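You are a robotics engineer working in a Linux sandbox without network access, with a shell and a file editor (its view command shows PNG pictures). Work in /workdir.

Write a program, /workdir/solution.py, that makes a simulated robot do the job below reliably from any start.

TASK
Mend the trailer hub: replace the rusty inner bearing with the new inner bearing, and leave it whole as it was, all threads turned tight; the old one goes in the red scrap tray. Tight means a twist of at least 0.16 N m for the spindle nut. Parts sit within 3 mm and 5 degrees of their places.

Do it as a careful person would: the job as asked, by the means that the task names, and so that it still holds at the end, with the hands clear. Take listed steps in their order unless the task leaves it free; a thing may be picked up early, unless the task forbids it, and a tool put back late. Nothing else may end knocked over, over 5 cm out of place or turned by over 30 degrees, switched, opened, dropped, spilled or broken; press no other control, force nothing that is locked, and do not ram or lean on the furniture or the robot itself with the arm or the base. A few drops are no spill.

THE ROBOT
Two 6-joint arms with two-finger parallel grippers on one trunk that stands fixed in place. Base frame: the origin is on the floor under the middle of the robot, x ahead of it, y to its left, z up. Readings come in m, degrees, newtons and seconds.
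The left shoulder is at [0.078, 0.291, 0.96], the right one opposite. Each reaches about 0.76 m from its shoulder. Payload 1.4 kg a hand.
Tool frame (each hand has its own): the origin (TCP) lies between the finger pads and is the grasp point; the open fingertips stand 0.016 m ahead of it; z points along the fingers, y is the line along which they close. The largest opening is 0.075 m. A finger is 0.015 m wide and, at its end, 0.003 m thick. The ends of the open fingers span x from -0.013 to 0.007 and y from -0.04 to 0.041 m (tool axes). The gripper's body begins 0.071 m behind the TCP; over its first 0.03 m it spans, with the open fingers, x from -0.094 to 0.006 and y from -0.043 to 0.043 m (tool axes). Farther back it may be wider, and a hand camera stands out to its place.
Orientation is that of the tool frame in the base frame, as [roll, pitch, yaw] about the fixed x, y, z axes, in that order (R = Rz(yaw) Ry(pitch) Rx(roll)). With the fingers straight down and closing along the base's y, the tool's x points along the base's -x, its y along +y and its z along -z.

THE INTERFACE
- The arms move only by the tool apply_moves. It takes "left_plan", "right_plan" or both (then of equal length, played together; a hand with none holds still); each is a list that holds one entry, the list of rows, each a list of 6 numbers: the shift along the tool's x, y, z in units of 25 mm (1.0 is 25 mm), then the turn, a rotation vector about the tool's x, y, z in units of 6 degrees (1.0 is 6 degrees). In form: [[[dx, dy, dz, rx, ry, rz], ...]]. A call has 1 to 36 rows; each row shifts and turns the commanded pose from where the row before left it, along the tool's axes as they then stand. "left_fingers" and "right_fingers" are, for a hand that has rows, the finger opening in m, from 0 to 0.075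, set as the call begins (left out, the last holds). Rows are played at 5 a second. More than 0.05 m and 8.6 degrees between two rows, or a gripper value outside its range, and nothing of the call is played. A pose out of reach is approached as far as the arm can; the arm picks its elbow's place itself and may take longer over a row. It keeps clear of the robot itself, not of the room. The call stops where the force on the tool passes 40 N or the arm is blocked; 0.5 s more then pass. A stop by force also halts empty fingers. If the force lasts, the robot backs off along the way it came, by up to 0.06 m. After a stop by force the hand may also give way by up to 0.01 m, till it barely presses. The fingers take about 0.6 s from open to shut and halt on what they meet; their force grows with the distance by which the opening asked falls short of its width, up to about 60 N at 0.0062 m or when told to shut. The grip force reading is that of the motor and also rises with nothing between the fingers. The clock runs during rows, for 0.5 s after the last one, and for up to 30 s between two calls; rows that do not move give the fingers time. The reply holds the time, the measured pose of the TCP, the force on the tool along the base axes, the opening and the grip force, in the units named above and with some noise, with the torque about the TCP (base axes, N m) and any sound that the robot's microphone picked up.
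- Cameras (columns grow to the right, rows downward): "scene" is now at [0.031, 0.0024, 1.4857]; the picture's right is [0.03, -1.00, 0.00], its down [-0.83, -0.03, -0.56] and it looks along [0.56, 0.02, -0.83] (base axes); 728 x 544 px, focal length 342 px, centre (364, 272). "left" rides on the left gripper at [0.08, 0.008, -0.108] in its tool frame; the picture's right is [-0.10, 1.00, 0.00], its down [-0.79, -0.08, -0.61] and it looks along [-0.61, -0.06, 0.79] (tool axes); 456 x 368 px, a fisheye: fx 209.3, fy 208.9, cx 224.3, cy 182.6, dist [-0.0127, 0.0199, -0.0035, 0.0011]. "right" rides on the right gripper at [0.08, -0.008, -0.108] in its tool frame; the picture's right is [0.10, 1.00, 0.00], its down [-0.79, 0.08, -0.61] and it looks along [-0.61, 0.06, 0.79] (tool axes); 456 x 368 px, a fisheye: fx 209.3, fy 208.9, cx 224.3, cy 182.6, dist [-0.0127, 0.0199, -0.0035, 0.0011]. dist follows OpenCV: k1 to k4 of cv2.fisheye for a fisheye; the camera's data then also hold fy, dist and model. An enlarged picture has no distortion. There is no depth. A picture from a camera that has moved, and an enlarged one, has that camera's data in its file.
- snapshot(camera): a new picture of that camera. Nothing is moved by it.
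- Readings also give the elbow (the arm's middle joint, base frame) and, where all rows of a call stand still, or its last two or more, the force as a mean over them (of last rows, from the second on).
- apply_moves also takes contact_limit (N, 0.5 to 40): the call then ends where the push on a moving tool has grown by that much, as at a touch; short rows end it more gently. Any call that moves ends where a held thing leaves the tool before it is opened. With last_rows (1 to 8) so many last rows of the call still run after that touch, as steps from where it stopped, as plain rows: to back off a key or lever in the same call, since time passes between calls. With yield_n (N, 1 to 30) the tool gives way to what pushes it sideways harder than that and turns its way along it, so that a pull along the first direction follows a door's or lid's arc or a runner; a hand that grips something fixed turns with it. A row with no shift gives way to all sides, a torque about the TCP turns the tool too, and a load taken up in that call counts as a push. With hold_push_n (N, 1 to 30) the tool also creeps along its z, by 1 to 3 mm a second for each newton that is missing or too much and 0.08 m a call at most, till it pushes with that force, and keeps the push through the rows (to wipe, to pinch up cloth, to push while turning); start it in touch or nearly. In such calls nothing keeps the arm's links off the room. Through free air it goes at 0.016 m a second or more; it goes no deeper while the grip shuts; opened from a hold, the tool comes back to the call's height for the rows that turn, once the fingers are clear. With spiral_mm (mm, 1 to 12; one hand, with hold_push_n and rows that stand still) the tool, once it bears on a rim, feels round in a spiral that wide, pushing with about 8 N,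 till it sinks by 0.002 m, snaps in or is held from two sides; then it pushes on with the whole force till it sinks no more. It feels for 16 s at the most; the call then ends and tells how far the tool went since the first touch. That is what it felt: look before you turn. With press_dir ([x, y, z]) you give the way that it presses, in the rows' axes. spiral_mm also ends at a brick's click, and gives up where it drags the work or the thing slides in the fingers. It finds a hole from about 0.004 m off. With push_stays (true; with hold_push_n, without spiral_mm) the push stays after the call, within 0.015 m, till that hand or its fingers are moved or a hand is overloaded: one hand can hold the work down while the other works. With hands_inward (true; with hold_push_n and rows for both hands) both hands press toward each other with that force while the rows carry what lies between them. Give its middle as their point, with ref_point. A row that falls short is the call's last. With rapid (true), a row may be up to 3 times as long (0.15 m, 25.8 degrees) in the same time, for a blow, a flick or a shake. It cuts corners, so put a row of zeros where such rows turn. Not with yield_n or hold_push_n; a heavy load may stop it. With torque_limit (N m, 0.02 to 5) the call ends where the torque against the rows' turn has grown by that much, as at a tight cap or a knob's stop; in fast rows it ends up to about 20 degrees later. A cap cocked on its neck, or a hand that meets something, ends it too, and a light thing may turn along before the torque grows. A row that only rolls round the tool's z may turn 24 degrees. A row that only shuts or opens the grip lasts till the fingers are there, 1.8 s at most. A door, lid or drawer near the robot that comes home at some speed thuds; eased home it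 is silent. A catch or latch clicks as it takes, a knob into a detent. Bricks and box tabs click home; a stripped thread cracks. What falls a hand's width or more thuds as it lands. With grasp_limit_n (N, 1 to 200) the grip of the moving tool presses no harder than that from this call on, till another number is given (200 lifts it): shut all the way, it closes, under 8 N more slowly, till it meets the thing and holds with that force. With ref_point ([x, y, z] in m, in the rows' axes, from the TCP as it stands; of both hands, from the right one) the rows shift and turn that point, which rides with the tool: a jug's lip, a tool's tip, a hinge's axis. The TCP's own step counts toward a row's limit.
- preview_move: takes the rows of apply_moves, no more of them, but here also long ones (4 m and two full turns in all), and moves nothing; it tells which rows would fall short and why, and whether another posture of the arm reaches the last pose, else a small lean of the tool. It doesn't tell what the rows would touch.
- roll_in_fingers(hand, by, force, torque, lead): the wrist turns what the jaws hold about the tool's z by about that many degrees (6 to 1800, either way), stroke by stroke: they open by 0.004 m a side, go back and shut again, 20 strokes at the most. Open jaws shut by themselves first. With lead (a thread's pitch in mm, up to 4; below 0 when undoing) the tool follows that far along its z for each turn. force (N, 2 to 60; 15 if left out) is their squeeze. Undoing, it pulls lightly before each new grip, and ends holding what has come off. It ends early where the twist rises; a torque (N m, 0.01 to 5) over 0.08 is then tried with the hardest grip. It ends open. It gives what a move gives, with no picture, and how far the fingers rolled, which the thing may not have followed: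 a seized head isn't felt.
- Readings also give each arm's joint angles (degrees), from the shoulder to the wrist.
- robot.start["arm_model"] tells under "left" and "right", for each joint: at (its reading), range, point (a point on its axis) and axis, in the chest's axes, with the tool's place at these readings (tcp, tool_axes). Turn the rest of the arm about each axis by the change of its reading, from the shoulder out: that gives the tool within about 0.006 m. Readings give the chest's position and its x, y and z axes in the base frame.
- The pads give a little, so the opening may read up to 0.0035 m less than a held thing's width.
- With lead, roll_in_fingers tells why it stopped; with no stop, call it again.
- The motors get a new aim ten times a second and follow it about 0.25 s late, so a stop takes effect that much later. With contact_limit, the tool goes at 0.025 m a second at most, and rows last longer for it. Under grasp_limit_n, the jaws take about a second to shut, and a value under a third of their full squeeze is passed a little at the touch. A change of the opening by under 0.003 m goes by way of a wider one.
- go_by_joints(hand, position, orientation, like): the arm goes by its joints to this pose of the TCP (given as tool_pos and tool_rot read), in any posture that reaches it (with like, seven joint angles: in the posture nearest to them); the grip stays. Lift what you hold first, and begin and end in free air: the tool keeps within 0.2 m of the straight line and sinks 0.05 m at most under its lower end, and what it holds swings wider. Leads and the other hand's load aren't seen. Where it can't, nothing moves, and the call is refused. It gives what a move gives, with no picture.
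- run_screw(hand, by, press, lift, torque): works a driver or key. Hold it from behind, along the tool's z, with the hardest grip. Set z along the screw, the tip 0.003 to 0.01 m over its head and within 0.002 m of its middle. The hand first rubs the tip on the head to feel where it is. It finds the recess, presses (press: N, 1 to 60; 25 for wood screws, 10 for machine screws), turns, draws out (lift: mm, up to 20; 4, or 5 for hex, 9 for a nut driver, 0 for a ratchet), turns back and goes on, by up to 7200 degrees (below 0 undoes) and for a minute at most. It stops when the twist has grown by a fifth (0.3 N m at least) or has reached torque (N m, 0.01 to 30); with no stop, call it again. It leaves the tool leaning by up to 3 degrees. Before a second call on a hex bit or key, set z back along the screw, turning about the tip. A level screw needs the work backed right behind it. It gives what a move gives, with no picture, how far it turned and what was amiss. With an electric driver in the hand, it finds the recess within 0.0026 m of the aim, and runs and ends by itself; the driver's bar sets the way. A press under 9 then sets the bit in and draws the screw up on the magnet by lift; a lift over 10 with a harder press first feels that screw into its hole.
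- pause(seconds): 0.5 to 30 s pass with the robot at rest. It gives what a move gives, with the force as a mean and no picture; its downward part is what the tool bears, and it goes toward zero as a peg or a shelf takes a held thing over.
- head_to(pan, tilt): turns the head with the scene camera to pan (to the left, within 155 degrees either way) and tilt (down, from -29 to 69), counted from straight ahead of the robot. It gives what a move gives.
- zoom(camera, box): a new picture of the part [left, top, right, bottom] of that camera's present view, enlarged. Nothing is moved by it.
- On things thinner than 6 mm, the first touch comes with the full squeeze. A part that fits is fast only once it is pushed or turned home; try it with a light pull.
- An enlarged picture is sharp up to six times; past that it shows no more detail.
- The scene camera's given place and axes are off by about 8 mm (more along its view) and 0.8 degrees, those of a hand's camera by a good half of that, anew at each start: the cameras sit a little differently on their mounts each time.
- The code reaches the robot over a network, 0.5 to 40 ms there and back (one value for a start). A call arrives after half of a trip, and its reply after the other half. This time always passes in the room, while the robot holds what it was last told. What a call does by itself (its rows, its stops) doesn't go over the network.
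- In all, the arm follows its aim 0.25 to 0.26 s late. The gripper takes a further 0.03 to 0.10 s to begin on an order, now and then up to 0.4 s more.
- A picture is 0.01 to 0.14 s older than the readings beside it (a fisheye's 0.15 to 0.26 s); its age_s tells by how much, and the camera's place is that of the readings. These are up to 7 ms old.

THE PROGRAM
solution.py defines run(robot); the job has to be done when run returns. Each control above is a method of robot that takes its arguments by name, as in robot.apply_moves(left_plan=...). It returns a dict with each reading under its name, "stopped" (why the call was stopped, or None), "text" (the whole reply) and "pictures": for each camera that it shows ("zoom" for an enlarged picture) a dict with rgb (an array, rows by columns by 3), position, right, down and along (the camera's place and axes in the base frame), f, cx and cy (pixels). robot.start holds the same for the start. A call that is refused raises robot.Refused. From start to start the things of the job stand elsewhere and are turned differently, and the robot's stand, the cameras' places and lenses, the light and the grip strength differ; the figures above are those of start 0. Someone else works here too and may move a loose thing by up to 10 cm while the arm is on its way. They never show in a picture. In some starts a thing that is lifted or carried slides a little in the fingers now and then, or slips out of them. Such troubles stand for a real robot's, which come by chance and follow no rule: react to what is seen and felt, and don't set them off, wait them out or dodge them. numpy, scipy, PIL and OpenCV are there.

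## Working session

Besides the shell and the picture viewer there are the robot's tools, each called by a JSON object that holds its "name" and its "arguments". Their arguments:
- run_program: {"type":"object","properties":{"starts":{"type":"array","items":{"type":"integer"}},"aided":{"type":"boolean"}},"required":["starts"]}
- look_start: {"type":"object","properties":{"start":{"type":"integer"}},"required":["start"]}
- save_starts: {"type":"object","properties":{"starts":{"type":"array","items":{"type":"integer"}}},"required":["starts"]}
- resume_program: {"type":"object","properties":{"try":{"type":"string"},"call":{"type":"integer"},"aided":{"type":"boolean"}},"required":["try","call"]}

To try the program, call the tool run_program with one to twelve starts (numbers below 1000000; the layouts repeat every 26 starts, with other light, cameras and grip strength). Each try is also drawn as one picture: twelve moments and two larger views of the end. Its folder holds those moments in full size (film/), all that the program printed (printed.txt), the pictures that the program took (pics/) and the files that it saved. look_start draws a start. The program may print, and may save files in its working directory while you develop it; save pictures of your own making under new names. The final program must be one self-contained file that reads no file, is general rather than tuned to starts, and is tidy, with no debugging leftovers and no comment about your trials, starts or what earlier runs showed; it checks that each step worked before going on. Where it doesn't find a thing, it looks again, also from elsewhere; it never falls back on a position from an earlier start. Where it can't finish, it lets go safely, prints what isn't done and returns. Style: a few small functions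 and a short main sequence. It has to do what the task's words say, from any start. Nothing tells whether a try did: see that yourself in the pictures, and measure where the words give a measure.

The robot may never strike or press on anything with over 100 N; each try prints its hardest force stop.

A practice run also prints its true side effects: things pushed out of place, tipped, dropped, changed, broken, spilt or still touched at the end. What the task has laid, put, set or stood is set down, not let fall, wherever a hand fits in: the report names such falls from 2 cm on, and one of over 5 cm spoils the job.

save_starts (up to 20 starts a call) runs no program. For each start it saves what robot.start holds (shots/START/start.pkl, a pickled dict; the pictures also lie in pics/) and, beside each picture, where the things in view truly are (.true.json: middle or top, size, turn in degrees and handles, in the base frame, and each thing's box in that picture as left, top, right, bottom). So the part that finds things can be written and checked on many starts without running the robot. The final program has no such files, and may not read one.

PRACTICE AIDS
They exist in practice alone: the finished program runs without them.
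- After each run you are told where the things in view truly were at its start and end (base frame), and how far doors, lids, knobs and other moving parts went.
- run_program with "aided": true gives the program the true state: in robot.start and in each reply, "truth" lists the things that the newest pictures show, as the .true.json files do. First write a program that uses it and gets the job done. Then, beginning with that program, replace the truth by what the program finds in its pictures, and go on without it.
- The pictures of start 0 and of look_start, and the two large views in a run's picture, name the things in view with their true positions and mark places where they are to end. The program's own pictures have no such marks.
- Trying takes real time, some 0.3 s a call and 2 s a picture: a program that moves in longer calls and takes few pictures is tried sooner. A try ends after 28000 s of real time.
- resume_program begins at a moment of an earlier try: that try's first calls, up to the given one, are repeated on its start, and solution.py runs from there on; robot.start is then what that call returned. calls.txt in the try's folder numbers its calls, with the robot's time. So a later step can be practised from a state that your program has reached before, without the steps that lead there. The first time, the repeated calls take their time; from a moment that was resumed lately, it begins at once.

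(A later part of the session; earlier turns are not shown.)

```bash
cd /workdir; ls; ls dev src; wc -l src/*.py; cat dev/mk.sh; cat dev/hooks.py
```

```text
__pycache__
dev
pics
runs
shots
solution.py
src
start0
dev:
bias.py
brief.sh
collect_tail.py
drop_tail.py
drops.py
ev.sh
exp1.py
exp10.py
exp11.py
exp12.py
exp13.py
exp2.py
exp3.py
exp4.py
exp5.py
exp6.py
exp7.py
exp8.py
exp9.py
fit0.py
hooks.py
inject_tail.py
kin.py
lib0.py
mk.sh
mkresume.py
mont.py
off.py
post.py
prof.py
rec.py
src_v1
src_v2
src_v3
tune.py
vis.py

src:
a_vision.py
b_locate.py
c_parts.py
d_arm.py
e_job.py
f_main.py
  208 src/a_vision.py
  109 src/b_locate.py
  170 src/c_parts.py
  187 src/d_arm.py
  402 src/e_job.py
  218 src/f_main.py
 1294 total
#!/bin/bash
# dev build (with hooks); "dev/mk.sh final" builds the real program
cd /workdir
if [ "$1" = final ]; then cat src/*.py > solution.py; else cat src/*.py dev/hooks.py $1 > solution.py; fi
python3 -m py_compile solution.py && python3 -m pyflakes solution.py 2>/dev/null | grep -v "redefinition\|imported but" ; wc -l solution.py


# ======================= dev hooks
import pickle, time as _time
np.set_printoptions(precision=1, suppress=True, linewidth=220)
_LOG=open('log.txt','a'); REC=[]; DEV=dict(t=0,truth={},c=None,n=0)
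_print=print
import re as _re
def log(*a): _print(f"{DEV['t']:6.1f}",_re.sub(r'\[ +','[',_re.sub(r' +',' ',' '.join(map(str,a)))),file=_LOG,flush=True)
TRUE={'dust cap':('tall dust cap',.026),'nut lock':('red nut lock',.006),'spindle nut':('spindle nut',.0065),'outer bearing and washer':('gold thrust washer',.002),
      'washer':('gold thrust washer',.002),'outer bearing':('small outer bearing',.0095),
      'hub':('four stud aluminum hub',.020),'rusty bearing':('rusty inner bearing',.009),'new bearing':('new inner bearing',.009)}
class Spy:
    def __init__(s,robot): s._r=robot; s.start=robot.start; s.Refused=robot.Refused; s._see(robot.start)
    def _see(s,r):
        DEV['t']=r.get('t',DEV['t'])
        for t in [t for t in r.get('truth') or [] if 'centre' in t]:
            o=DEV['truth'].get(t['name']); ref=DEV.setdefault('ref',{}); cur=DEV.get('cur')
            if t['name']==cur or t['name'] not in ref: ref[t['name']]=vec(*t['centre'])
            elif np.linalg.norm(ref[t['name']]-t['centre'])>.008 and t['name']!='scrap top' and not('nut' in t['name'] and abs(ref[t['name']]-t['centre'])[:2].max()<.003):
                log('NOTE moved',t['name'],(t['centre']-ref[t['name']])*1000,'during',cur); ref[t['name']]=vec(*t['centre'])
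            DEV['truth'][t['name']]=t
            if t['name']=='spindle stand': DEV['c']=vec(*t['centre'][:2],.749)
    def __getattr__(s,k):
        f=getattr(s._r,k)
        def g(**kw):
            r=f(**kw); DEV['n']+=1; s._see(r)
            if r.get('heard'): log('   HEARD',r['heard'])
            if r.get('stopped'): log('   STOP',r['stopped'][:60])
            odd={q:v for q,v in r.items() if q not in s.start and q not in('heard','truth') and 'joints allow' not in q and 'mean f' not in q and 'stopped in row' not in q and 'stops so far' not in q}
            if odd and k=='apply_moves': log('   ODD',k,str(odd)[:300])
            if k=='preview_move' : DEV['prev']=DEV.get('prev',0)+1
            return r
        return g
def truep(name):
    n,dz=TRUE.get(name,(None,0)); t=DEV['truth'].get(n)
    return None if t is None or DEV['c'] is None else (vec(*t['centre'])-DEV['c']+UP*dz,t['yaw'],t['tilt'])
def ps(pose): return f"{pose[0]*1000} y{heading(pose[1][:,0]):.0f} t{pose[1][:2,2]*57.3}"
_play=Arm.play
def play(s,rows,fingers=None,**kw):
    try: return _play(s,rows,fingers,**kw)
    finally:
        r=s.reply; h=s.side
        log(f"#{DEV['n']} {h[0]} {len(rows)}r",ps(s.pose),'lag',(s.read[0]-s.command[0])*1000,'F',vec(*r[h+'_wrist_force']),'Tz',r[h+'_wrist_torque'][2],'w',s.width,r[h+'_grasp_force'],kw or '')
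Arm.play=play
_look=Arm.look
def look(s,*a,**k):
    p0=s.tool; ok=_look(s,*a,**k); p1=s.tool
    DEV['look']=f"look {'' if ok else 'FAILED'} {(p1[0]-p0[0])*1000} {np.degrees(rotvec(p1[1]@p0[1].T))}"
    if not ok or k: log('     ',DEV['look'])
    return ok
Arm.look=look
_seek=seek
def seek(view,part,pose,*a,**k):
    t0=_time.time(); out=_seek(view,part,pose,*a,**k); t=truep(part.name)
    if not DEV.get('quiet') or out[1]>.4: log('      see',part.name[:5],'%.2f'%out[1],ps(out[0]),'' if t is None else f"| err {(out[0][0]-t[0])*1000} y{t[1]:.0f} t{t[2]}",'|',DEV.pop('look',''))
    if len(REC)<500: REC.append(dict(n=DEV['n'],data=view.data,cam=view.pose,part=part.name,guess=pose,args=a,kw=k,out=out,true=t))
    return out
def save(): pickle.dump(REC,open('rec.pkl','wb'))
def state(name,*things): pickle.dump(things,open(name+'.pkl','wb'))

_choose=choose_grasp
def choose_grasp(bench,arm,part,goal):
    DEV['prev']=0; DEV['cur']=TRUE[part.name][0]; out=_choose(bench,arm,part,goal)
    log('=== CARRY',part.name,ps(part.pose),'->',out and ps(out),'lean %.0f'%angle(arm.hold[1][:,2],-UP),'previews',DEV['prev'],'call',DEV['n'])
    state('state_%04d'%DEV['n'],{k:p.pose for k,p in bench.parts.items()},bench.tray,{k:(a.eye,a.offset,a.skew) for k,a in bench.arms.items()})
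    return out
def print(*a): log('PRINT',*a); _print(*a)
_feel=feel
def feel(arm):
    h=arm.hold; ok=_feel(arm); d=(arm.hold[0]-h[0])*1000; a=np.degrees(rotvec(arm.hold[1]@h[1].T))
    if not ok or abs(d).max()>2.5 or abs(a).max()>3: log('NOTE feel',ok,arm.part.name,d,a,'w',arm.width)
    return ok
_find=Bench.find
def find(s,part):
    DEV['quiet']=1
    try: _find(s,part)
    finally:
        DEV['quiet']=0; t=truep(part.name)
        log('NOTE find',part.name,ps(part.pose),'true',t and (t[0]*1000,t[1],t[2]))
Bench.find=find
_swing=Wrench.swing
def swing(s,*a,**k):
    out=_swing(s,*a,**k)
    return out
Wrench.swing=swing
_run=run
def run(robot):
    try: _run(Spy(robot))
    finally: save()
```

```bash
cd /workdir; cat src/a_*.py src/b_*.py
```

```text
"""Replace the inner bearing of the trailer hub.

Places are in the job frame: its origin is on the spindle's axis at the top of the board, its axes
run along the board's edges (x away from the robot, y to the left, z up). A pose is (position, rotation).
"""
from contextlib import suppress
from functools import partial

import cv2
import numpy as np
from scipy.spatial.transform import Rotation

UP = np.array([0., 0., 1.])
LEVEL = np.eye(3)


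# ---------------------------------------------------------------- geometry

def vec(*values):
    return np.array(values, float)


def rot(turn):
    return Rotation.from_rotvec(turn).as_matrix()


def rotvec(R):
    return Rotation.from_matrix(R).as_rotvec()


def about_z(degrees):
    return rot(UP * np.radians(degrees))


def about_y(degrees):
    return rot(vec(0, np.radians(degrees), 0))


def heading(direction):
    return np.degrees(np.arctan2(direction[1], direction[0]))


def angle(a, b):
    return np.degrees(np.arccos(np.clip(a @ b / np.linalg.norm(a) / np.linalg.norm(b), -1, 1)))


def tilt(pose):
    return angle(pose[1][:, 2], UP)


def wrap(degrees, period):
    return (degrees + period / 2) % period - period / 2


def compose(a, b):
    return a[0] + a[1] @ b[0], a[1] @ b[1]


def inverse(pose):
    return -pose[0] @ pose[1], pose[1].T


def nudged(pose, change):
    return pose[0] + change[:3], rot(change[3:]) @ pose[1]


def grid(*axes):
    return np.stack(np.meshgrid(*axes, indexing='ij'), -1).reshape(-1, len(axes))


def span(reach, step):
    n = int(np.ceil(reach / step))
    return step * np.arange(-n, n + 1)


def ring(radius, z, middle=(0, 0), n=60):
    """Edge elements (pairs of close points) of a level circle."""
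    a = np.linspace(0, 2 * np.pi, n, endpoint=False)[:, None] + [0, .01]
    return np.stack([middle[0] + radius * np.cos(a), middle[1] + radius * np.sin(a), z + 0 * a], -1)


def line(a, b, n):
    """Edge elements of a straight edge."""
    t = (np.arange(n)[:, None] + [.5, .51]) / n
    return a + t[..., None] * (b - a)


# ---------------------------------------------------------------- pictures

class View:
    """A picture with its camera's pose."""

    def __init__(self, data, pose, zoom=None):
        self.data, self.pose, self.zoom, self.fields = data, pose, zoom, {}
        logs = np.log(data['rgb'].astype(np.float32) + 6)
        self.colour = np.dstack([logs[..., 0] - logs[..., 1], logs[..., 2] - logs[..., 1], logs[..., 1]])

    def close_up(self, point, radius):
        """A new, enlarged picture of what lies within radius of a point."""
        half = np.clip(radius / self.pixel_size(point), 38, 150)
        middle = np.clip(self.pixels(point), half, vec(*self.colour.shape[1::-1]) - half)
        return View(self.zoom(box=[int(v) for v in (*(middle - half), *(middle + half))])['pictures']['zoom'], self.pose)

    def pixels(self, points, pose=None):
        position, axes = pose or self.pose
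        x, y, z = np.moveaxis((points - position) @ axes, -1, 0)
        d = self.data
        if d.get('model') == 'fisheye':
            r = np.maximum(np.hypot(x, y), 1e-9)
            a = np.arctan2(r, z)
            scale = a * np.polyval([*d['dist'][::-1], 1], a * a) / r
        else:
            scale = 1 / np.maximum(z, 1e-3)
        return np.stack([d['cx'] + d['f'] * scale * x, d['cy'] + d.get('fy', d['f']) * scale * y], -1)

    def rays(self, pixels):
        """Lines of sight through pixels of an undistorted picture."""
        flat = (pixels - vec(self.data['cx'], self.data['cy'])) / self.data['f']
        return np.c_[flat, np.ones(len(flat))] @ self.pose[1].T

    def on_level(self, pixels, z):
        rays = self.rays(pixels)
        return self.pose[0] + rays * (z - self.pose[0][2]) / rays[:, 2:]

    def pixel_size(self, point):
        return np.linalg.norm(point - self.pose[0]) / self.data['f']

    def edges(self, elements):
        """Pixel and unit normal of each edge element."""
        ends = self.pixels(elements)
        along = ends[..., 1, :] - ends[..., 0, :]
        along /= np.linalg.norm(along, axis=-1, keepdims=True) + 1e-12
        return ends[..., 0, :], along[..., ::-1] * [1, -1]

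    def contrast(self):
        return cv2.GaussianBlur(self.colour, (0, 0), 1.1) * np.float32([1.5, 1.5, 1])

    def edge_field(self, blur):
        """Direction of the picture's edges as doubled-angle vectors, nearly unit long on any clear edge."""
        if not self.fields:
            gx, gy = (cv2.Sobel(self.contrast(), -1, *order) / 8 for order in ((1, 0), (0, 1)))
            xx, yy, xy = (gx * gx).sum(2), (gy * gy).sum(2), (gx * gy).sum(2)
            self.fields[0] = np.dstack([xx - yy, 2 * xy]) / (cv2.dilate(xx + yy, np.ones((3, 3))) + .025 ** 2)[..., None]
        if blur not in self.fields:
            self.fields[blur] = cv2.GaussianBlur(self.fields[0], (0, 0), blur)
        return self.fields[blur]

    def match(self, elements, blur=0, weights=None):
        """How well the picture shows these edges, from about 0 to 1."""
        at, n = self.edges(elements)
        field = sample(self.edge_field(blur), at)
        return np.average(field[..., 0] * (n[..., 0] ** 2 - n[..., 1] ** 2) + field[..., 1] * 2 * n[..., 0] * n[..., 1], -1, weights)


def snapshot(robot, camera):
    data = robot.snapshot(camera=camera)['pictures'][camera]
    return View(data, camera_pose(data), partial(robot.zoom, camera=camera))


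def camera_pose(data):
    return vec(*data['position']), Rotation.from_matrix(np.array([data['right'], data['down'], data['along']]).T).as_matrix()


def sample(image, pixels):
    flat = (pixels.reshape(-1, 1, 2) - .5).astype(np.float32)
    parts = [cv2.remap(image, flat[i:i + 30000], None, cv2.INTER_LINEAR) for i in range(0, len(flat), 30000)]
    return np.concatenate(parts).reshape(pixels.shape[:-1] + image.shape[2:])


def peak_offsets(strength, rank, offsets):
    """Per row, the offset at which rank is greatest, refined on the top of strength."""
    rows, best = np.arange(len(rank)), np.clip(rank.argmax(1), 1, len(offsets) - 2)
    a, b, c = (strength[rows, best + k] for k in (-1, 0, 1))
    return offsets[best] + (offsets[1] - offsets[0]) * np.clip((a - c) / np.minimum(2 * (a - 2 * b + c), -1e-9), -1, 1)


def adjust(misses, change, spread, reach):
    """The small change that makes misses(change), in pixels, least; outliers fade and spread is the prior."""
    for i in range(6):
        miss = misses(change)
        slope = np.array([(misses(change + 1e-5 * e) - miss) / 1e-5 for e in np.eye(len(change))])
        weight = 1 / (1 + (miss / max(.4, reach / 3 / (1 + i))) ** 2)
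        change = change - np.linalg.solve((slope * weight) @ slope.T + np.diag(1 / spread ** 2),
                                          (slope * weight) @ miss + change / spread ** 2)
    return change


def fit(view, elements, pose, spread, reaches=(4, 2)):
    """Refine the pose of a thing with these edges; spread tells how far off it may be along and about its own axes."""
    def moved(by):
        return compose(pose, (by[:3], rot(by[3:])))

    change = np.zeros(6)
    for reach in reaches:
        at, n = view.edges(placed(elements, moved(change)))
        offsets = span(reach + 1, .5)
        across = sample(view.contrast(), at[:, None] + offsets[:, None] * n[:, None])
        strength = np.linalg.norm(across[:, 2:] - across[:, :-2], axis=2)
        tops = np.pad((strength[:, 1:-1] >= strength[:, 2:]) & (strength[:, 1:-1] > strength[:, :-2]), [(0, 0), (1, 1)])
        rank = tops * (strength > .012) * np.sqrt(strength) / (1 + (offsets[1:-1] / reach) ** 2)
        found = (at + peak_offsets(strength, rank, offsets[1:-1])[:, None] * n)[rank.max(1) > 0]
        points, n = elements[rank.max(1) > 0, 0], n[rank.max(1) > 0]
        change = adjust(lambda c: ((view.pixels(placed(points, moved(c))) - found) * n).sum(1), change, spread, reach)
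    return moved(change)


def placed(points, pose):
    return pose[0] + points @ pose[1].T


# ---------------------------------------------------------------- where the camera is

WOOD, BLUE, GREEN, WHITE, RED = range(5)
PLATE_HALF, PLATE_TOP = .075, .0145
BOARD_MIDDLE, BOARD_HALF, TABLE = vec(-.035, 0), vec(.165, .4), -.009
BENCH_HEIGHT, TRAY_FLOOR, TRAY_RIM = .75, .004, .025
# Middle, half sizes, foot, top, fillet, colour inside and outside, spacing of the probes.
LANDMARKS = [(vec(0, 0), vec(PLATE_HALF, PLATE_HALF), 0, PLATE_TOP, .0022, BLUE, WOOD, .003),
             (vec(-.0643, 0), vec(.0069, .0352), PLATE_TOP, PLATE_TOP, 0, WHITE, BLUE, .002),
             (BOARD_MIDDLE, BOARD_HALF, TABLE, 0, .0015, WOOD, GREEN, .008)]


def colour_classes(view):
    """Masks of the job's colours, judged against the wood so that light and colour cast drop out."""
    colour = cv2.GaussianBlur(view.colour, (0, 0), .6)
    red, blue, light = np.moveaxis(colour, -1, 0)
    woody = (red > .02) & (red < .4) & (blue < -.2) & (light > 4.1)
    red, blue, light = np.moveaxis(colour - (np.median(colour[woody], 0) if woody.any() else 0), -1, 0)
    return np.dstack([(abs(red) < .13) & (abs(blue) < .2) & (light > -1),
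                      (red < -.35) & (blue > .65),
                      (red < -.28) & (blue < .5) & (light > -1.4),
                      (red > -.3) & (red < 0) & (blue > .15) & (light > -.2),
                      (red > .55) & (blue > -.1)]).astype(np.float32)


def outline(middle, half, foot, top, fillet, step, eye):
    """Edge elements round a rounded slab as seen from eye, and which of them lie on its foot."""
    elements, low = [], []
    for turn in (0, 90, 180, 270):
        out, along = about_z(turn)[:, 0], about_z(turn)[:, 1]
        reach, length = half @ abs(out[:2]), half @ abs(along[:2]) - fillet - step / 2
        centre = vec(*middle, 0) + out * (reach - fillet)
        facing = (eye - centre) @ out > fillet and foot < top
        centre[2] = foot + fillet if facing else top - fillet
        bulge = np.cross(along, centre - eye)
        centre += fillet * bulge / np.linalg.norm(bulge) * np.sign(bulge @ out)
        elements.append(line(centre - along * length, centre + along * length, int(2 * length / step)))
        low += [facing] * len(elements[-1])
    return np.vstack(elements), np.array(low)


def landmark_points(view, classes, reach):
    """Points of the landmarks' outlines, with the pixels at which the picture shows them and their normals."""
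    image = cv2.GaussianBlur(view.data['rgb'].astype(np.float32), (0, 0), .6)
    offsets, found = span(reach + 4, .5), []
    k = np.arange(8, len(offsets) - 8)
    for *slab, inner, outer, step in LANDMARKS:
        elements, low = outline(*slab, step, view.pose[0])
        at, n = view.edges(elements)
        n = -n
        probes = at[:, None] + offsets[:, None] * n[:, None]
        inside, outside, across = sample(classes[..., inner], probes), sample(classes[..., outer], probes), sample(image, probes)
        step_colour = across[:, k + 4] - across[:, k - 4]
        strength = ((across[:, k + 1] - across[:, k - 1]) * step_colour).sum(2) / (np.linalg.norm(step_colour, axis=2) + 1e-6)
        rank = strength * (sum(inside[:, k - j] for j in range(3, 8)) > 3) * (sum(outside[:, k + j] for j in range(3, 8)) > 3)
        sight = elements[:, 0] - view.pose[0]
        good = (rank.max(1) > 4) & (sight @ view.pose[1][:, 2] > .2 * np.linalg.norm(sight, axis=1))
        trust = np.where(low & (inner == BLUE), .2, 1)[:, None]
        pixels = at + peak_offsets(strength, rank, offsets[k])[:, None] * n
        found.append((elements[good, 0], pixels[good], (n * trust)[good]))
    return found


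def locate(view, spread, reaches):
    """Correct the view's pose by the outlines of board, blue plate and label; returns how many points fit."""
    classes, guess, change = colour_classes(view), view.pose, np.zeros(6)
    for reach in reaches:
        points, pixels, normals = (np.vstack(column) for column in zip(*landmark_points(view, classes, reach)))

        def misses(c):
            return ((view.pixels(points, nudged(guess, c)) - pixels) * normals).sum(1)

        change = adjust(misses, change, spread, reach)
        view.pose = nudged(guess, change)
    return (abs(misses(change)) < .7).sum()


def from_above(view, xs, ys, z):
    """The picture's colour classes laid out on a level grid."""
    return sample(colour_classes(view), view.pixels(grid(xs, ys, [z]))).reshape(len(xs), len(ys), -1)


def find_board(view):
    """Where the job frame's origin roughly is, in the frame that the view's pose is given in."""
    step = .005
    xs, ys = np.arange(.05, 1, step), np.arange(-.7, .9, step)
    spots = grid(span(.24, step), span(.44, step)).reshape(len(span(.24, step)), -1, 2)
    board = (abs(spots - BOARD_MIDDLE) < BOARD_HALF).all(2)
    plate = (abs(spots) < PLATE_HALF).all(2)
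    pattern = np.dstack([1. * board - plate - ~board, 4. * plate, 1. * ~board - board]).astype(np.float32)
    score = cv2.matchTemplate(from_above(view, xs, ys, BENCH_HEIGHT)[..., :3].copy(), pattern, cv2.TM_CCORR)
    i, j = np.unravel_index(score.argmax(), score.shape)
    return vec(xs[i + len(spots) // 2], ys[j + spots.shape[1] // 2], BENCH_HEIGHT)


def find_tray(view):
    """The middle of the scrap tray, or None unless about all of it shows."""
    step = .002
    xs, ys = np.arange(-.32, .25, step), np.arange(-.55, .5, step)
    red = (from_above(view, xs, ys, TRAY_RIM / 2)[..., RED] > .5).astype(np.uint8)
    contours = cv2.findContours(cv2.morphologyEx(red, cv2.MORPH_CLOSE, np.ones((3, 3))), cv2.RETR_EXTERNAL, cv2.CHAIN_APPROX_NONE)[0]
    if not contours:
        return None
    (j, i), size, _ = cv2.minAreaRect(max(contours, key=cv2.contourArea))
    if min(size) * step < .09 or max(size) * step < .12:
        return None
    return vec(xs[0] + i * step, ys[0] + j * step, TRAY_FLOOR)
```

```bash
cd /workdir; cat src/c_*.py src/d_*.py
```

```text
# ---------------------------------------------------------------- the parts

FALLEN = 35  # tilt from which a part has to be turned up before it can be carried


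class Part:
    """A round part, described from the middle of its top face; pose is where that was last seen."""

    def __init__(self, name, width, height, seat, depth, profile, marks=(), symmetry=0, posts=(), snaps=False, tips=180):
        self.name, self.width, self.height, self.snaps = name, width, height, snaps
        self.seat = seat  # height of the top face when the part is set on the spindle
        self.depth = depth  # of the fingertips below the top face when it is held
        self.profile = profile  # (radius, z) of its rims, from the upper bore round the outside to the lower bore
        self.tips = tips  # the greatest tilt in which it can come to rest and look different
        self.rings = np.vstack([ring(*rim) for rim in profile[:2] if rim[0]])
        self.edges, self.symmetry = np.vstack([self.rings, *marks]), symmetry
        self.posts = np.array([[0, 0, 0, width / 2], *posts])  # upright cylinders (x, y, top, radius) that it fills
        self.radius = self.posts[:, 3].max()
        self.opening = min(.075, width + .018)
        self.pose, self.missed, self.balks = (UP * seat, LEVEL), [], 0

    def middle(self, pose):
        return pose[0] - pose[1][:, 2] * self.height / 2

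    def around(self, middle, axes):
        return middle + axes[:, 2] * self.height / 2, axes

    def half_height(self, axes):
        return (self.height * abs(axes[2, 2]) + self.width * np.hypot(*axes[:2, 2])) / 2

    def cylinders(self, pose):
        """Upright cylinders (x, y, top, radius) that hold the part in this pose."""
        posts = np.c_[placed(self.posts[:, :3], pose), self.posts[:, 3]]
        posts[0] = *self.middle(pose) + UP * self.half_height(pose[1]), (self.width + self.height * np.hypot(*pose[1][:2, 2])) / 2
        return posts

    def edges_along(self, sight):
        """The edge elements that show along a line of sight, which is given in the part's own axes."""
        bore, *rims, _ = self.profile[::1 if sight[2] < 0 else -1]
        edges = [ring(*rim, n=int(rim[0] / .0004)) for rim in (bore, rims[0])]
        for a, b in zip(rims, rims[1:]):
            n = int(abs(a[1] - b[1]) * np.sin(np.radians(angle(sight, UP))) / .0025)
            if n:
                edges += [near_arc(*b), *(line(vec(0, side * a[0], a[1]), vec(0, side * b[0], b[1]), n) for side in (-1, 1))]
        return np.vstack(edges) @ about_z(heading(sight)).T


def turned(edges, degrees):
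    return [edges @ about_z(a).T for a in degrees]


def near_arc(radius, z):
    edges = ring(radius, z)
    return edges[edges[:, 0, 0] < -.57 * radius]


def make_parts():
    corners = turned(line(vec(.0173, 0, -.002), vec(.0173, 0, -.011), 5), (120, 180, 240))
    feet = turned(line(vec(-.006, .015, -.013), vec(.006, .015, -.013), 5), (60, 120))
    studs = .036 * grid([-1, 1], [-1, 1])
    cone = dict(width=.045, height=.018, seat=.05, depth=.0175, marks=[near_arc(.0222, -.0125)],
                profile=[(.0145, 0), (.0195, 0), (.0225, -.0125), (.0225, -.018), (.0145, -.018)])
    return dict(
        cap=Part('dust cap', width=.055, height=.053, seat=.12, depth=.022, snaps=True,
                 profile=[(0, 0), (.02585, 0), (.0277, -.003), (.0277, -.053), (.0257, -.053)]),
        lock=Part('nut lock', width=.027, height=.012, seat=.116, depth=.0095, snaps=True, marks=[near_arc(.01346, -.012)],
                  profile=[(0, 0), (.0131, 0), (.0135, -.012), (.0105, -.012)]),
        nut=Part('spindle nut', width=.03, height=.013, seat=.11, depth=.0095, tips=90, marks=corners + feet, symmetry=60,
                 profile=[(.0099, 0), (.01525, 0), (.0158, -.012), (.0099, -.012)], posts=[[0, 0, 0, .0175]]),
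        washer=Part('washer', width=.038, height=.004, seat=.09, depth=.003, tips=30,
                    profile=[(.01015, -.0006), (.0191, -.0006), (.0191, -.0036), (.01015, -.0036)]),
        outer=Part('outer bearing', width=.041, height=.019, seat=.086, depth=.0075, marks=[near_arc(.0208, -.01)],
                   profile=[(.0121, 0), (.0208, 0), (.0208, -.01), (.0176, -.019), (.0121, -.019)]),
        hub=Part('hub', width=.055, height=.053, seat=.076, depth=.016, tips=30, symmetry=90,
                 profile=[(.0215, 0), (.066, -.019), (.03, -.026)], marks=[ring(.0045, .013, at, 12) for at in studs],
                 posts=[[0, 0, -.019, .066], *([*at, .013, .005] for at in studs)]),
        old=Part('rusty bearing', **cone),
        new=Part('new bearing', **cone))


# ---------------------------------------------------------------- seeing a part whose pose is roughly known

def best_change(view, edges, pose, changes, blur, doubt=0):
    """Of many changes of a pose, the one that the picture bears out best."""
    scores = []
    for some in np.array_split(changes, len(changes) // 2000 + 1):
        turns = rot(some[:, 3:]) @ pose[1]
        scores.append(view.match((pose[0] + some[:, :3])[:, None, None] + np.einsum('kij,nej->knei', turns, edges), blur))
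    far = ((changes / (abs(changes).max(0) + 1e-9)) ** 2).sum(1)
    return nudged(pose, changes[(np.concatenate(scores) * (1 - doubt * far)).argmax()])


def seek(view, part, pose, reach, lean=0, spin=False):
    """Search round a pose for the part, by reach along each axis and lean degrees about its y; returns pose and match."""
    pixel, edges = view.pixel_size(pose[0]), part.edges
    if tilt(pose) > FALLEN:
        edges, spin = part.edges_along((part.middle(pose) - view.pose[0]) @ pose[1]), False
    step = max(.001, 2 * pixel)
    for fineness in (1, 3):
        changes = grid(*(span(r, step / fineness) for r in reach), [0], span(np.radians(lean), np.radians(4 / fineness)), [0])
        changes = np.c_[changes[:, :3] @ pose[1].T, changes[:, 3:] @ pose[1].T]
        some = (part.rings if spin else edges)[::3 - fineness // 2]
        pose = best_change(view, some, pose, changes, max(1, round(.7 * step / fineness / pixel)), .15 * (lean > 4))
        reach, lean = vec(step, step, step), min(lean, 4)
    if spin and part.symmetry:
        turns = np.radians(span(part.symmetry / 2, 1.5))[:, None] * pose[1][:, 2]
        pose = best_change(view, edges, pose, np.c_[0 * turns, turns], 2)
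    pose = fit(view, edges, pose, vec(.005, .005, .003, .03, .03, .05 if part.symmetry and edges is part.edges else 1e-4))
    return pose, view.match(placed(edges, pose))


def portrait(view, part, pose, reach):
    """A close-up of all that shows of a part within reach of a pose."""
    if tilt(pose) > FALLEN:
        return view.close_up(part.middle(pose), np.hypot(part.radius, part.height / 2) + reach)
    return view.close_up(pose[0], 1.15 * part.radius + reach)


# ---------------------------------------------------------------- seeing a part that may lie anyhow

def postures(tilts):
    """Rotations that tilt a part by these angles, to all sides."""
    return [about_z(yaw) @ about_y(by) for by in tilts
            for yaw in np.linspace(0, 360, max(1, int(24 * np.sin(np.radians(by)))), endpoint=False)]


def oddness(axes):
    """0 if a part so turned stands or lies flat, 1 if it has to lean on something."""
    return min(1, abs(wrap(angle(axes[:, 2], UP), 90)) / 10)


def evidence(view, part, middles, axes, blur):
    """How surely the picture shows the part at each of some places; all sides of its outline weigh alike."""
    every, chance = (3, .1) if blur else (1, .3)
    edges = placed(part.edges_along((middles.mean(0) - view.pose[0]) @ axes)[::every], part.around(0, axes))
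    at, n = view.edges(middles.mean(0) + edges)
    n *= np.sign(((at - at.mean(0)) * n).sum(1))[:, None]
    weights = 1 / (np.maximum(0, n @ n.T) ** 16).sum(1)
    match = view.match(middles[:, None, None] + edges, blur and round(blur / view.pixel_size(middles.mean(0)) + .5), weights)
    return (match - chance) * np.sqrt(every) * weights.sum() / np.linalg.norm(weights) - .4 * oddness(axes)


def likely_places(view, part, floor):
    """The few points of a floor on which the picture seems to show the part, with the middle that it would have there."""
    pixels = view.pixels(floor + UP * part.height / 2)
    bare = cv2.blur(colour_classes(view)[..., [WOOD, BLUE]].max(2), (int(part.width / view.pixel_size(floor.mean(0))),) * 2)
    floor = floor[((pixels > 0) & (pixels < view.colour.shape[1::-1])).all(1) & (sample(bare, pixels) < .8)]
    options = postures([by for by in (0, 20, 90, 180) if by <= part.tips])
    if len(floor):
        scores = np.array([evidence(view, part, floor + UP * part.half_height(axes), axes, .04 * part.width) for axes in options])
        for _ in range(5):
            i, j = np.unravel_index(scores.argmax(), scores.shape)
            yield floor[j], floor[j] + UP * part.half_height(options[i])
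            scores[:, np.linalg.norm(floor - floor[j], axis=1) < .012] = -np.inf


def likely_poses(view, part, ground, middle):
    """The few poses near a place that the picture bears out best, each with its evidence."""
    middles = middle + grid(*[span(.2 * part.width, .04 * part.width)] * 2, [0]) @ view.pose[1].T
    options = postures(range(0, part.tips + 1, 15))
    scores = np.array([evidence(view, part, middles, axes, .02 * part.width) for axes in options])
    for i in np.argsort(-scores.max(1))[:8]:
        pose = part.around(middles[scores[i].argmax()], options[i])
        for _ in range(2):
            edges = part.edges_along((part.middle(pose) - view.pose[0]) @ pose[1])
            pose = fit(view, edges, pose, vec(.004, .004, .004, .05, .05, 1e-4), (4,))
        gap = part.middle(pose)[2] - part.half_height(pose[1]) - ground[2]
        yield pose, evidence(view, part, part.middle(pose)[None], pose[1], 0)[0] - 30 * abs(gap)


# ---------------------------------------------------------------- the arm

SHOULDERS = {'left': vec(.078, .291), 'right': vec(.078, -.291)}
CORNER = vec(.0065, 0, .016)  # the lowest point of leaning fingers, in the tool frame
AHEAD = .0035  # a held part's axis lies this far beyond that corner
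SPINDLE_TOP = .112
STILL = [0.] * 6


class Trouble(Exception):
    """Something that a step cannot put right by itself."""


class Again(Trouble):
    """A part has to be taken anew."""


class Astray(Again):
    """A part is not where it should be."""


class Slipped(Astray):
    """A part has left the fingers."""


def tool_axes(lean):
    """Fingers down, leaning away from the hand camera."""
    return about_y(-lean) @ np.diag([-1., 1, -1])


def grasp(depth, lean):
    """Pose of a held part in the tool frame."""
    axes = tool_axes(lean)
    return inverse((vec(-AHEAD, 0, -depth) - axes @ CORNER, axes))


def middle_grasp(part, slant, lean):
    """Pose in the tool frame of a part that is held by its middle and tilted by slant, away from the hand camera."""
    beyond = min(part.half_height(about_y(slant)) - .004, .004 + part.height / 6)
    return part.around(UP * (CORNER[2] - beyond), tool_axes(lean).T @ about_y(slant))


def raised(pose, by):
    return pose[0] + UP * by, pose[1]


def at_height(pose, z):
    return raised(pose, z - pose[0][2])


def between(a, b, share):
    return a[0] + share * (b[0] - a[0]), a[1] @ rot(share * rotvec(a[1].T @ b[1]))


def rows_between(a, b, step, turn):
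    spin = rotvec(a[1].T @ b[1])
    n = int(max(1, np.ceil(np.linalg.norm(b[0] - a[0]) / step), np.ceil(np.degrees(np.linalg.norm(spin)) / turn)))
    return [[*(b[0] - a[0]) @ a[1] @ rot(spin * i / n) / n / .025, *np.degrees(spin) / n / 6] for i in range(n)]


class Arm:
    """One arm. Its goals are poses of what it holds, or is about to hold; its camera corrects its readings."""

    def __init__(self, robot, side):
        self.robot, self.side = robot, side
        self.note(robot.start)
        self.command = self.read
        self.eye = compose(inverse(self.read), camera_pose(robot.start['pictures'][side]))
        self.offset, self.skew = np.zeros(3), LEVEL
        self.hold, self.taken, self.part, self.calibrated = grasp(0, 15), None, None, False

    def note(self, reply):
        self.reply, self.width = reply, reply[self.side + '_width']
        self.read = (vec(*reply[self.side + '_tool_pos']),
                     Rotation.from_euler('xyz', reply[self.side + '_tool_rot'], degrees=True).as_matrix())

    @property
    def tool(self):
        return self.read[0] + self.offset, self.skew @ self.read[1]

    @property
    def pose(self):
        return compose(self.tool, self.hold)

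    @property
    def bears(self):
        """Whether the empty hand rests on something."""
        return self.reply[self.side + '_wrist_force'][2] > 7

    def order_for(self, pose):
        """The command that brings the held part to a pose, allowing for how the tool now trails its command."""
        position, axes = compose(pose, inverse(self.hold))
        return position - self.offset + self.command[0] - self.read[0], self.command[1] @ self.read[1].T @ self.skew.T @ axes

    def rows_through(self, orders, step, turn=8):
        return [row for a, b in zip([self.command, *orders], orders) for row in rows_between(a, b, step, turn)]

    def reaches(self, poses):
        """Whether the arm gets to these poses with some reach to spare."""
        orders = [self.order_for(pose) for pose in poses]
        spare = [about_z(heading(position[:2] - SHOULDERS[self.side])) @ vec(.01, 0, .005) for position, _ in orders]
        rows = self.rows_through([(position + more, axes) for (position, axes), more in zip(orders, spare)], 1, 180)
        return f'{self.side} hand would fall short' not in self.robot.preview_move(**{self.side + '_plan': [rows]})

    def lean_to_reach(self, depth, reachable, least=14):
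        """Lean the fingers little more than it takes for a test of reach to pass; False if no lean does."""
        for lean in range(least, 35, 3):
            self.hold = grasp(depth, lean)
            if reachable():
                self.hold = grasp(depth, lean + 3)
                return True
        return False

    def play(self, rows, fingers=None, **limits):
        """Play rows from the present command; returns why the call was stopped, if it was."""
        if fingers is not None:
            limits[self.side + '_fingers'] = fingers
        stopped = None
        for first in range(0, len(rows), 36):
            self.note(self.robot.apply_moves(**{self.side + '_plan': [rows[first:first + 36]]}, **limits))
            stopped = self.reply['stopped'] or ('out of reach' if 'out of reach' in self.reply['text'] else None)
            if stopped:
                self.command = self.read
                break
        if self.part and (self.width < self.part.width - .006 or 'left the tool' in (stopped or '')):
            part, self.part = self.part, None
            part.pose = self.pose
            raise Slipped(f'the {part.name} slipped from the fingers')
        if stopped and 'torque_limit' not in limits:
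            raise Again(f'{self.side} arm: {stopped}')
        return stopped

    def follow(self, orders, step=.03, rest=1, **how):
        rows = self.rows_through(orders, step) + [STILL] * rest
        self.command = orders[-1]
        return self.play(rows, **how)

    def go(self, *poses, **how):
        return self.follow([self.order_for(pose) for pose in poses], **how)

    def correct(self, goal):
        """A small step toward a goal; the joints overshoot such steps."""
        self.follow([self.order_for(between(self.pose, goal, .6))], rest=0)

    def fingers(self, opening, **how):
        self.play([STILL], fingers=opening, **how)

    def look(self, first=False):
        """Take a picture, and correct the readings by where it shows the camera to be."""
        self.view = snapshot(self.robot, self.side)
        self.view.pose = compose(self.tool, self.eye)
        spread, reaches = ((.02, .1), (40, 20, 10, 5, 2)) if first else ((.003, .012), (12, 5, 2))
        if locate(self.view, np.repeat(spread, 3), reaches) < 40:
            self.view.pose = compose(self.tool, self.eye)
            return False
        position, axes = compose(self.view.pose, inverse(self.eye))
        self.offset, self.skew = position - self.read[0], axes @ self.read[1].T
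        return True

    def fingertip_ray(self, tip):
        """The line of sight, in the tool frame, to the foremost point of a finger."""
        view = self.view.close_up(placed(tip, self.tool), .01)
        light = cv2.GaussianBlur(view.data['rgb'].max(2), (0, 0), 1)
        grey = abs(cv2.GaussianBlur(view.colour[..., :2], (0, 0), 2)).max(2) < .35
        labels = cv2.connectedComponents((grey & (light < np.percentile(light, [3, 60]).mean() + 5)).astype(np.uint8))[1]
        finger = np.bincount(labels[-3], labels[-3] > 0).argmax()
        rays = view.rays(np.argwhere(labels == finger)[:, ::-1] + .5) @ self.tool[1]
        points = rays * (tip[0] - self.eye[0][0]) / rays[:, :1]
        front = points[:, 2].max()
        ray = vec(points[0, 0], points[points[:, 2] > front - .0004, 1].mean(), front)
        return ray / np.linalg.norm(ray)

    def calibrate(self):
        """Find how the camera sits on the hand, from the open fingertips seen against bare wood."""
        tips = np.array([CORNER + vec(0, side * (self.width / 2 + .0019), 0) for side in (-1, 1)])
        rays = np.array([self.fingertip_ray(tip) for tip in tips])

        def misses(change):
            sights = tips - self.eye[0] - change[:3]
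            return 2000 * (rays @ rot(change[3:]).T - sights / np.linalg.norm(sights, axis=1)[:, None]).ravel()

        change = adjust(misses, np.zeros(6), np.repeat([.005, .006], 3), 1e4)
        if np.linalg.norm(change[:3]) < .02 and abs(misses(change)).max() < 5:
            self.eye = nudged(self.eye, change)
            self.calibrated = self.look(first=True)
```

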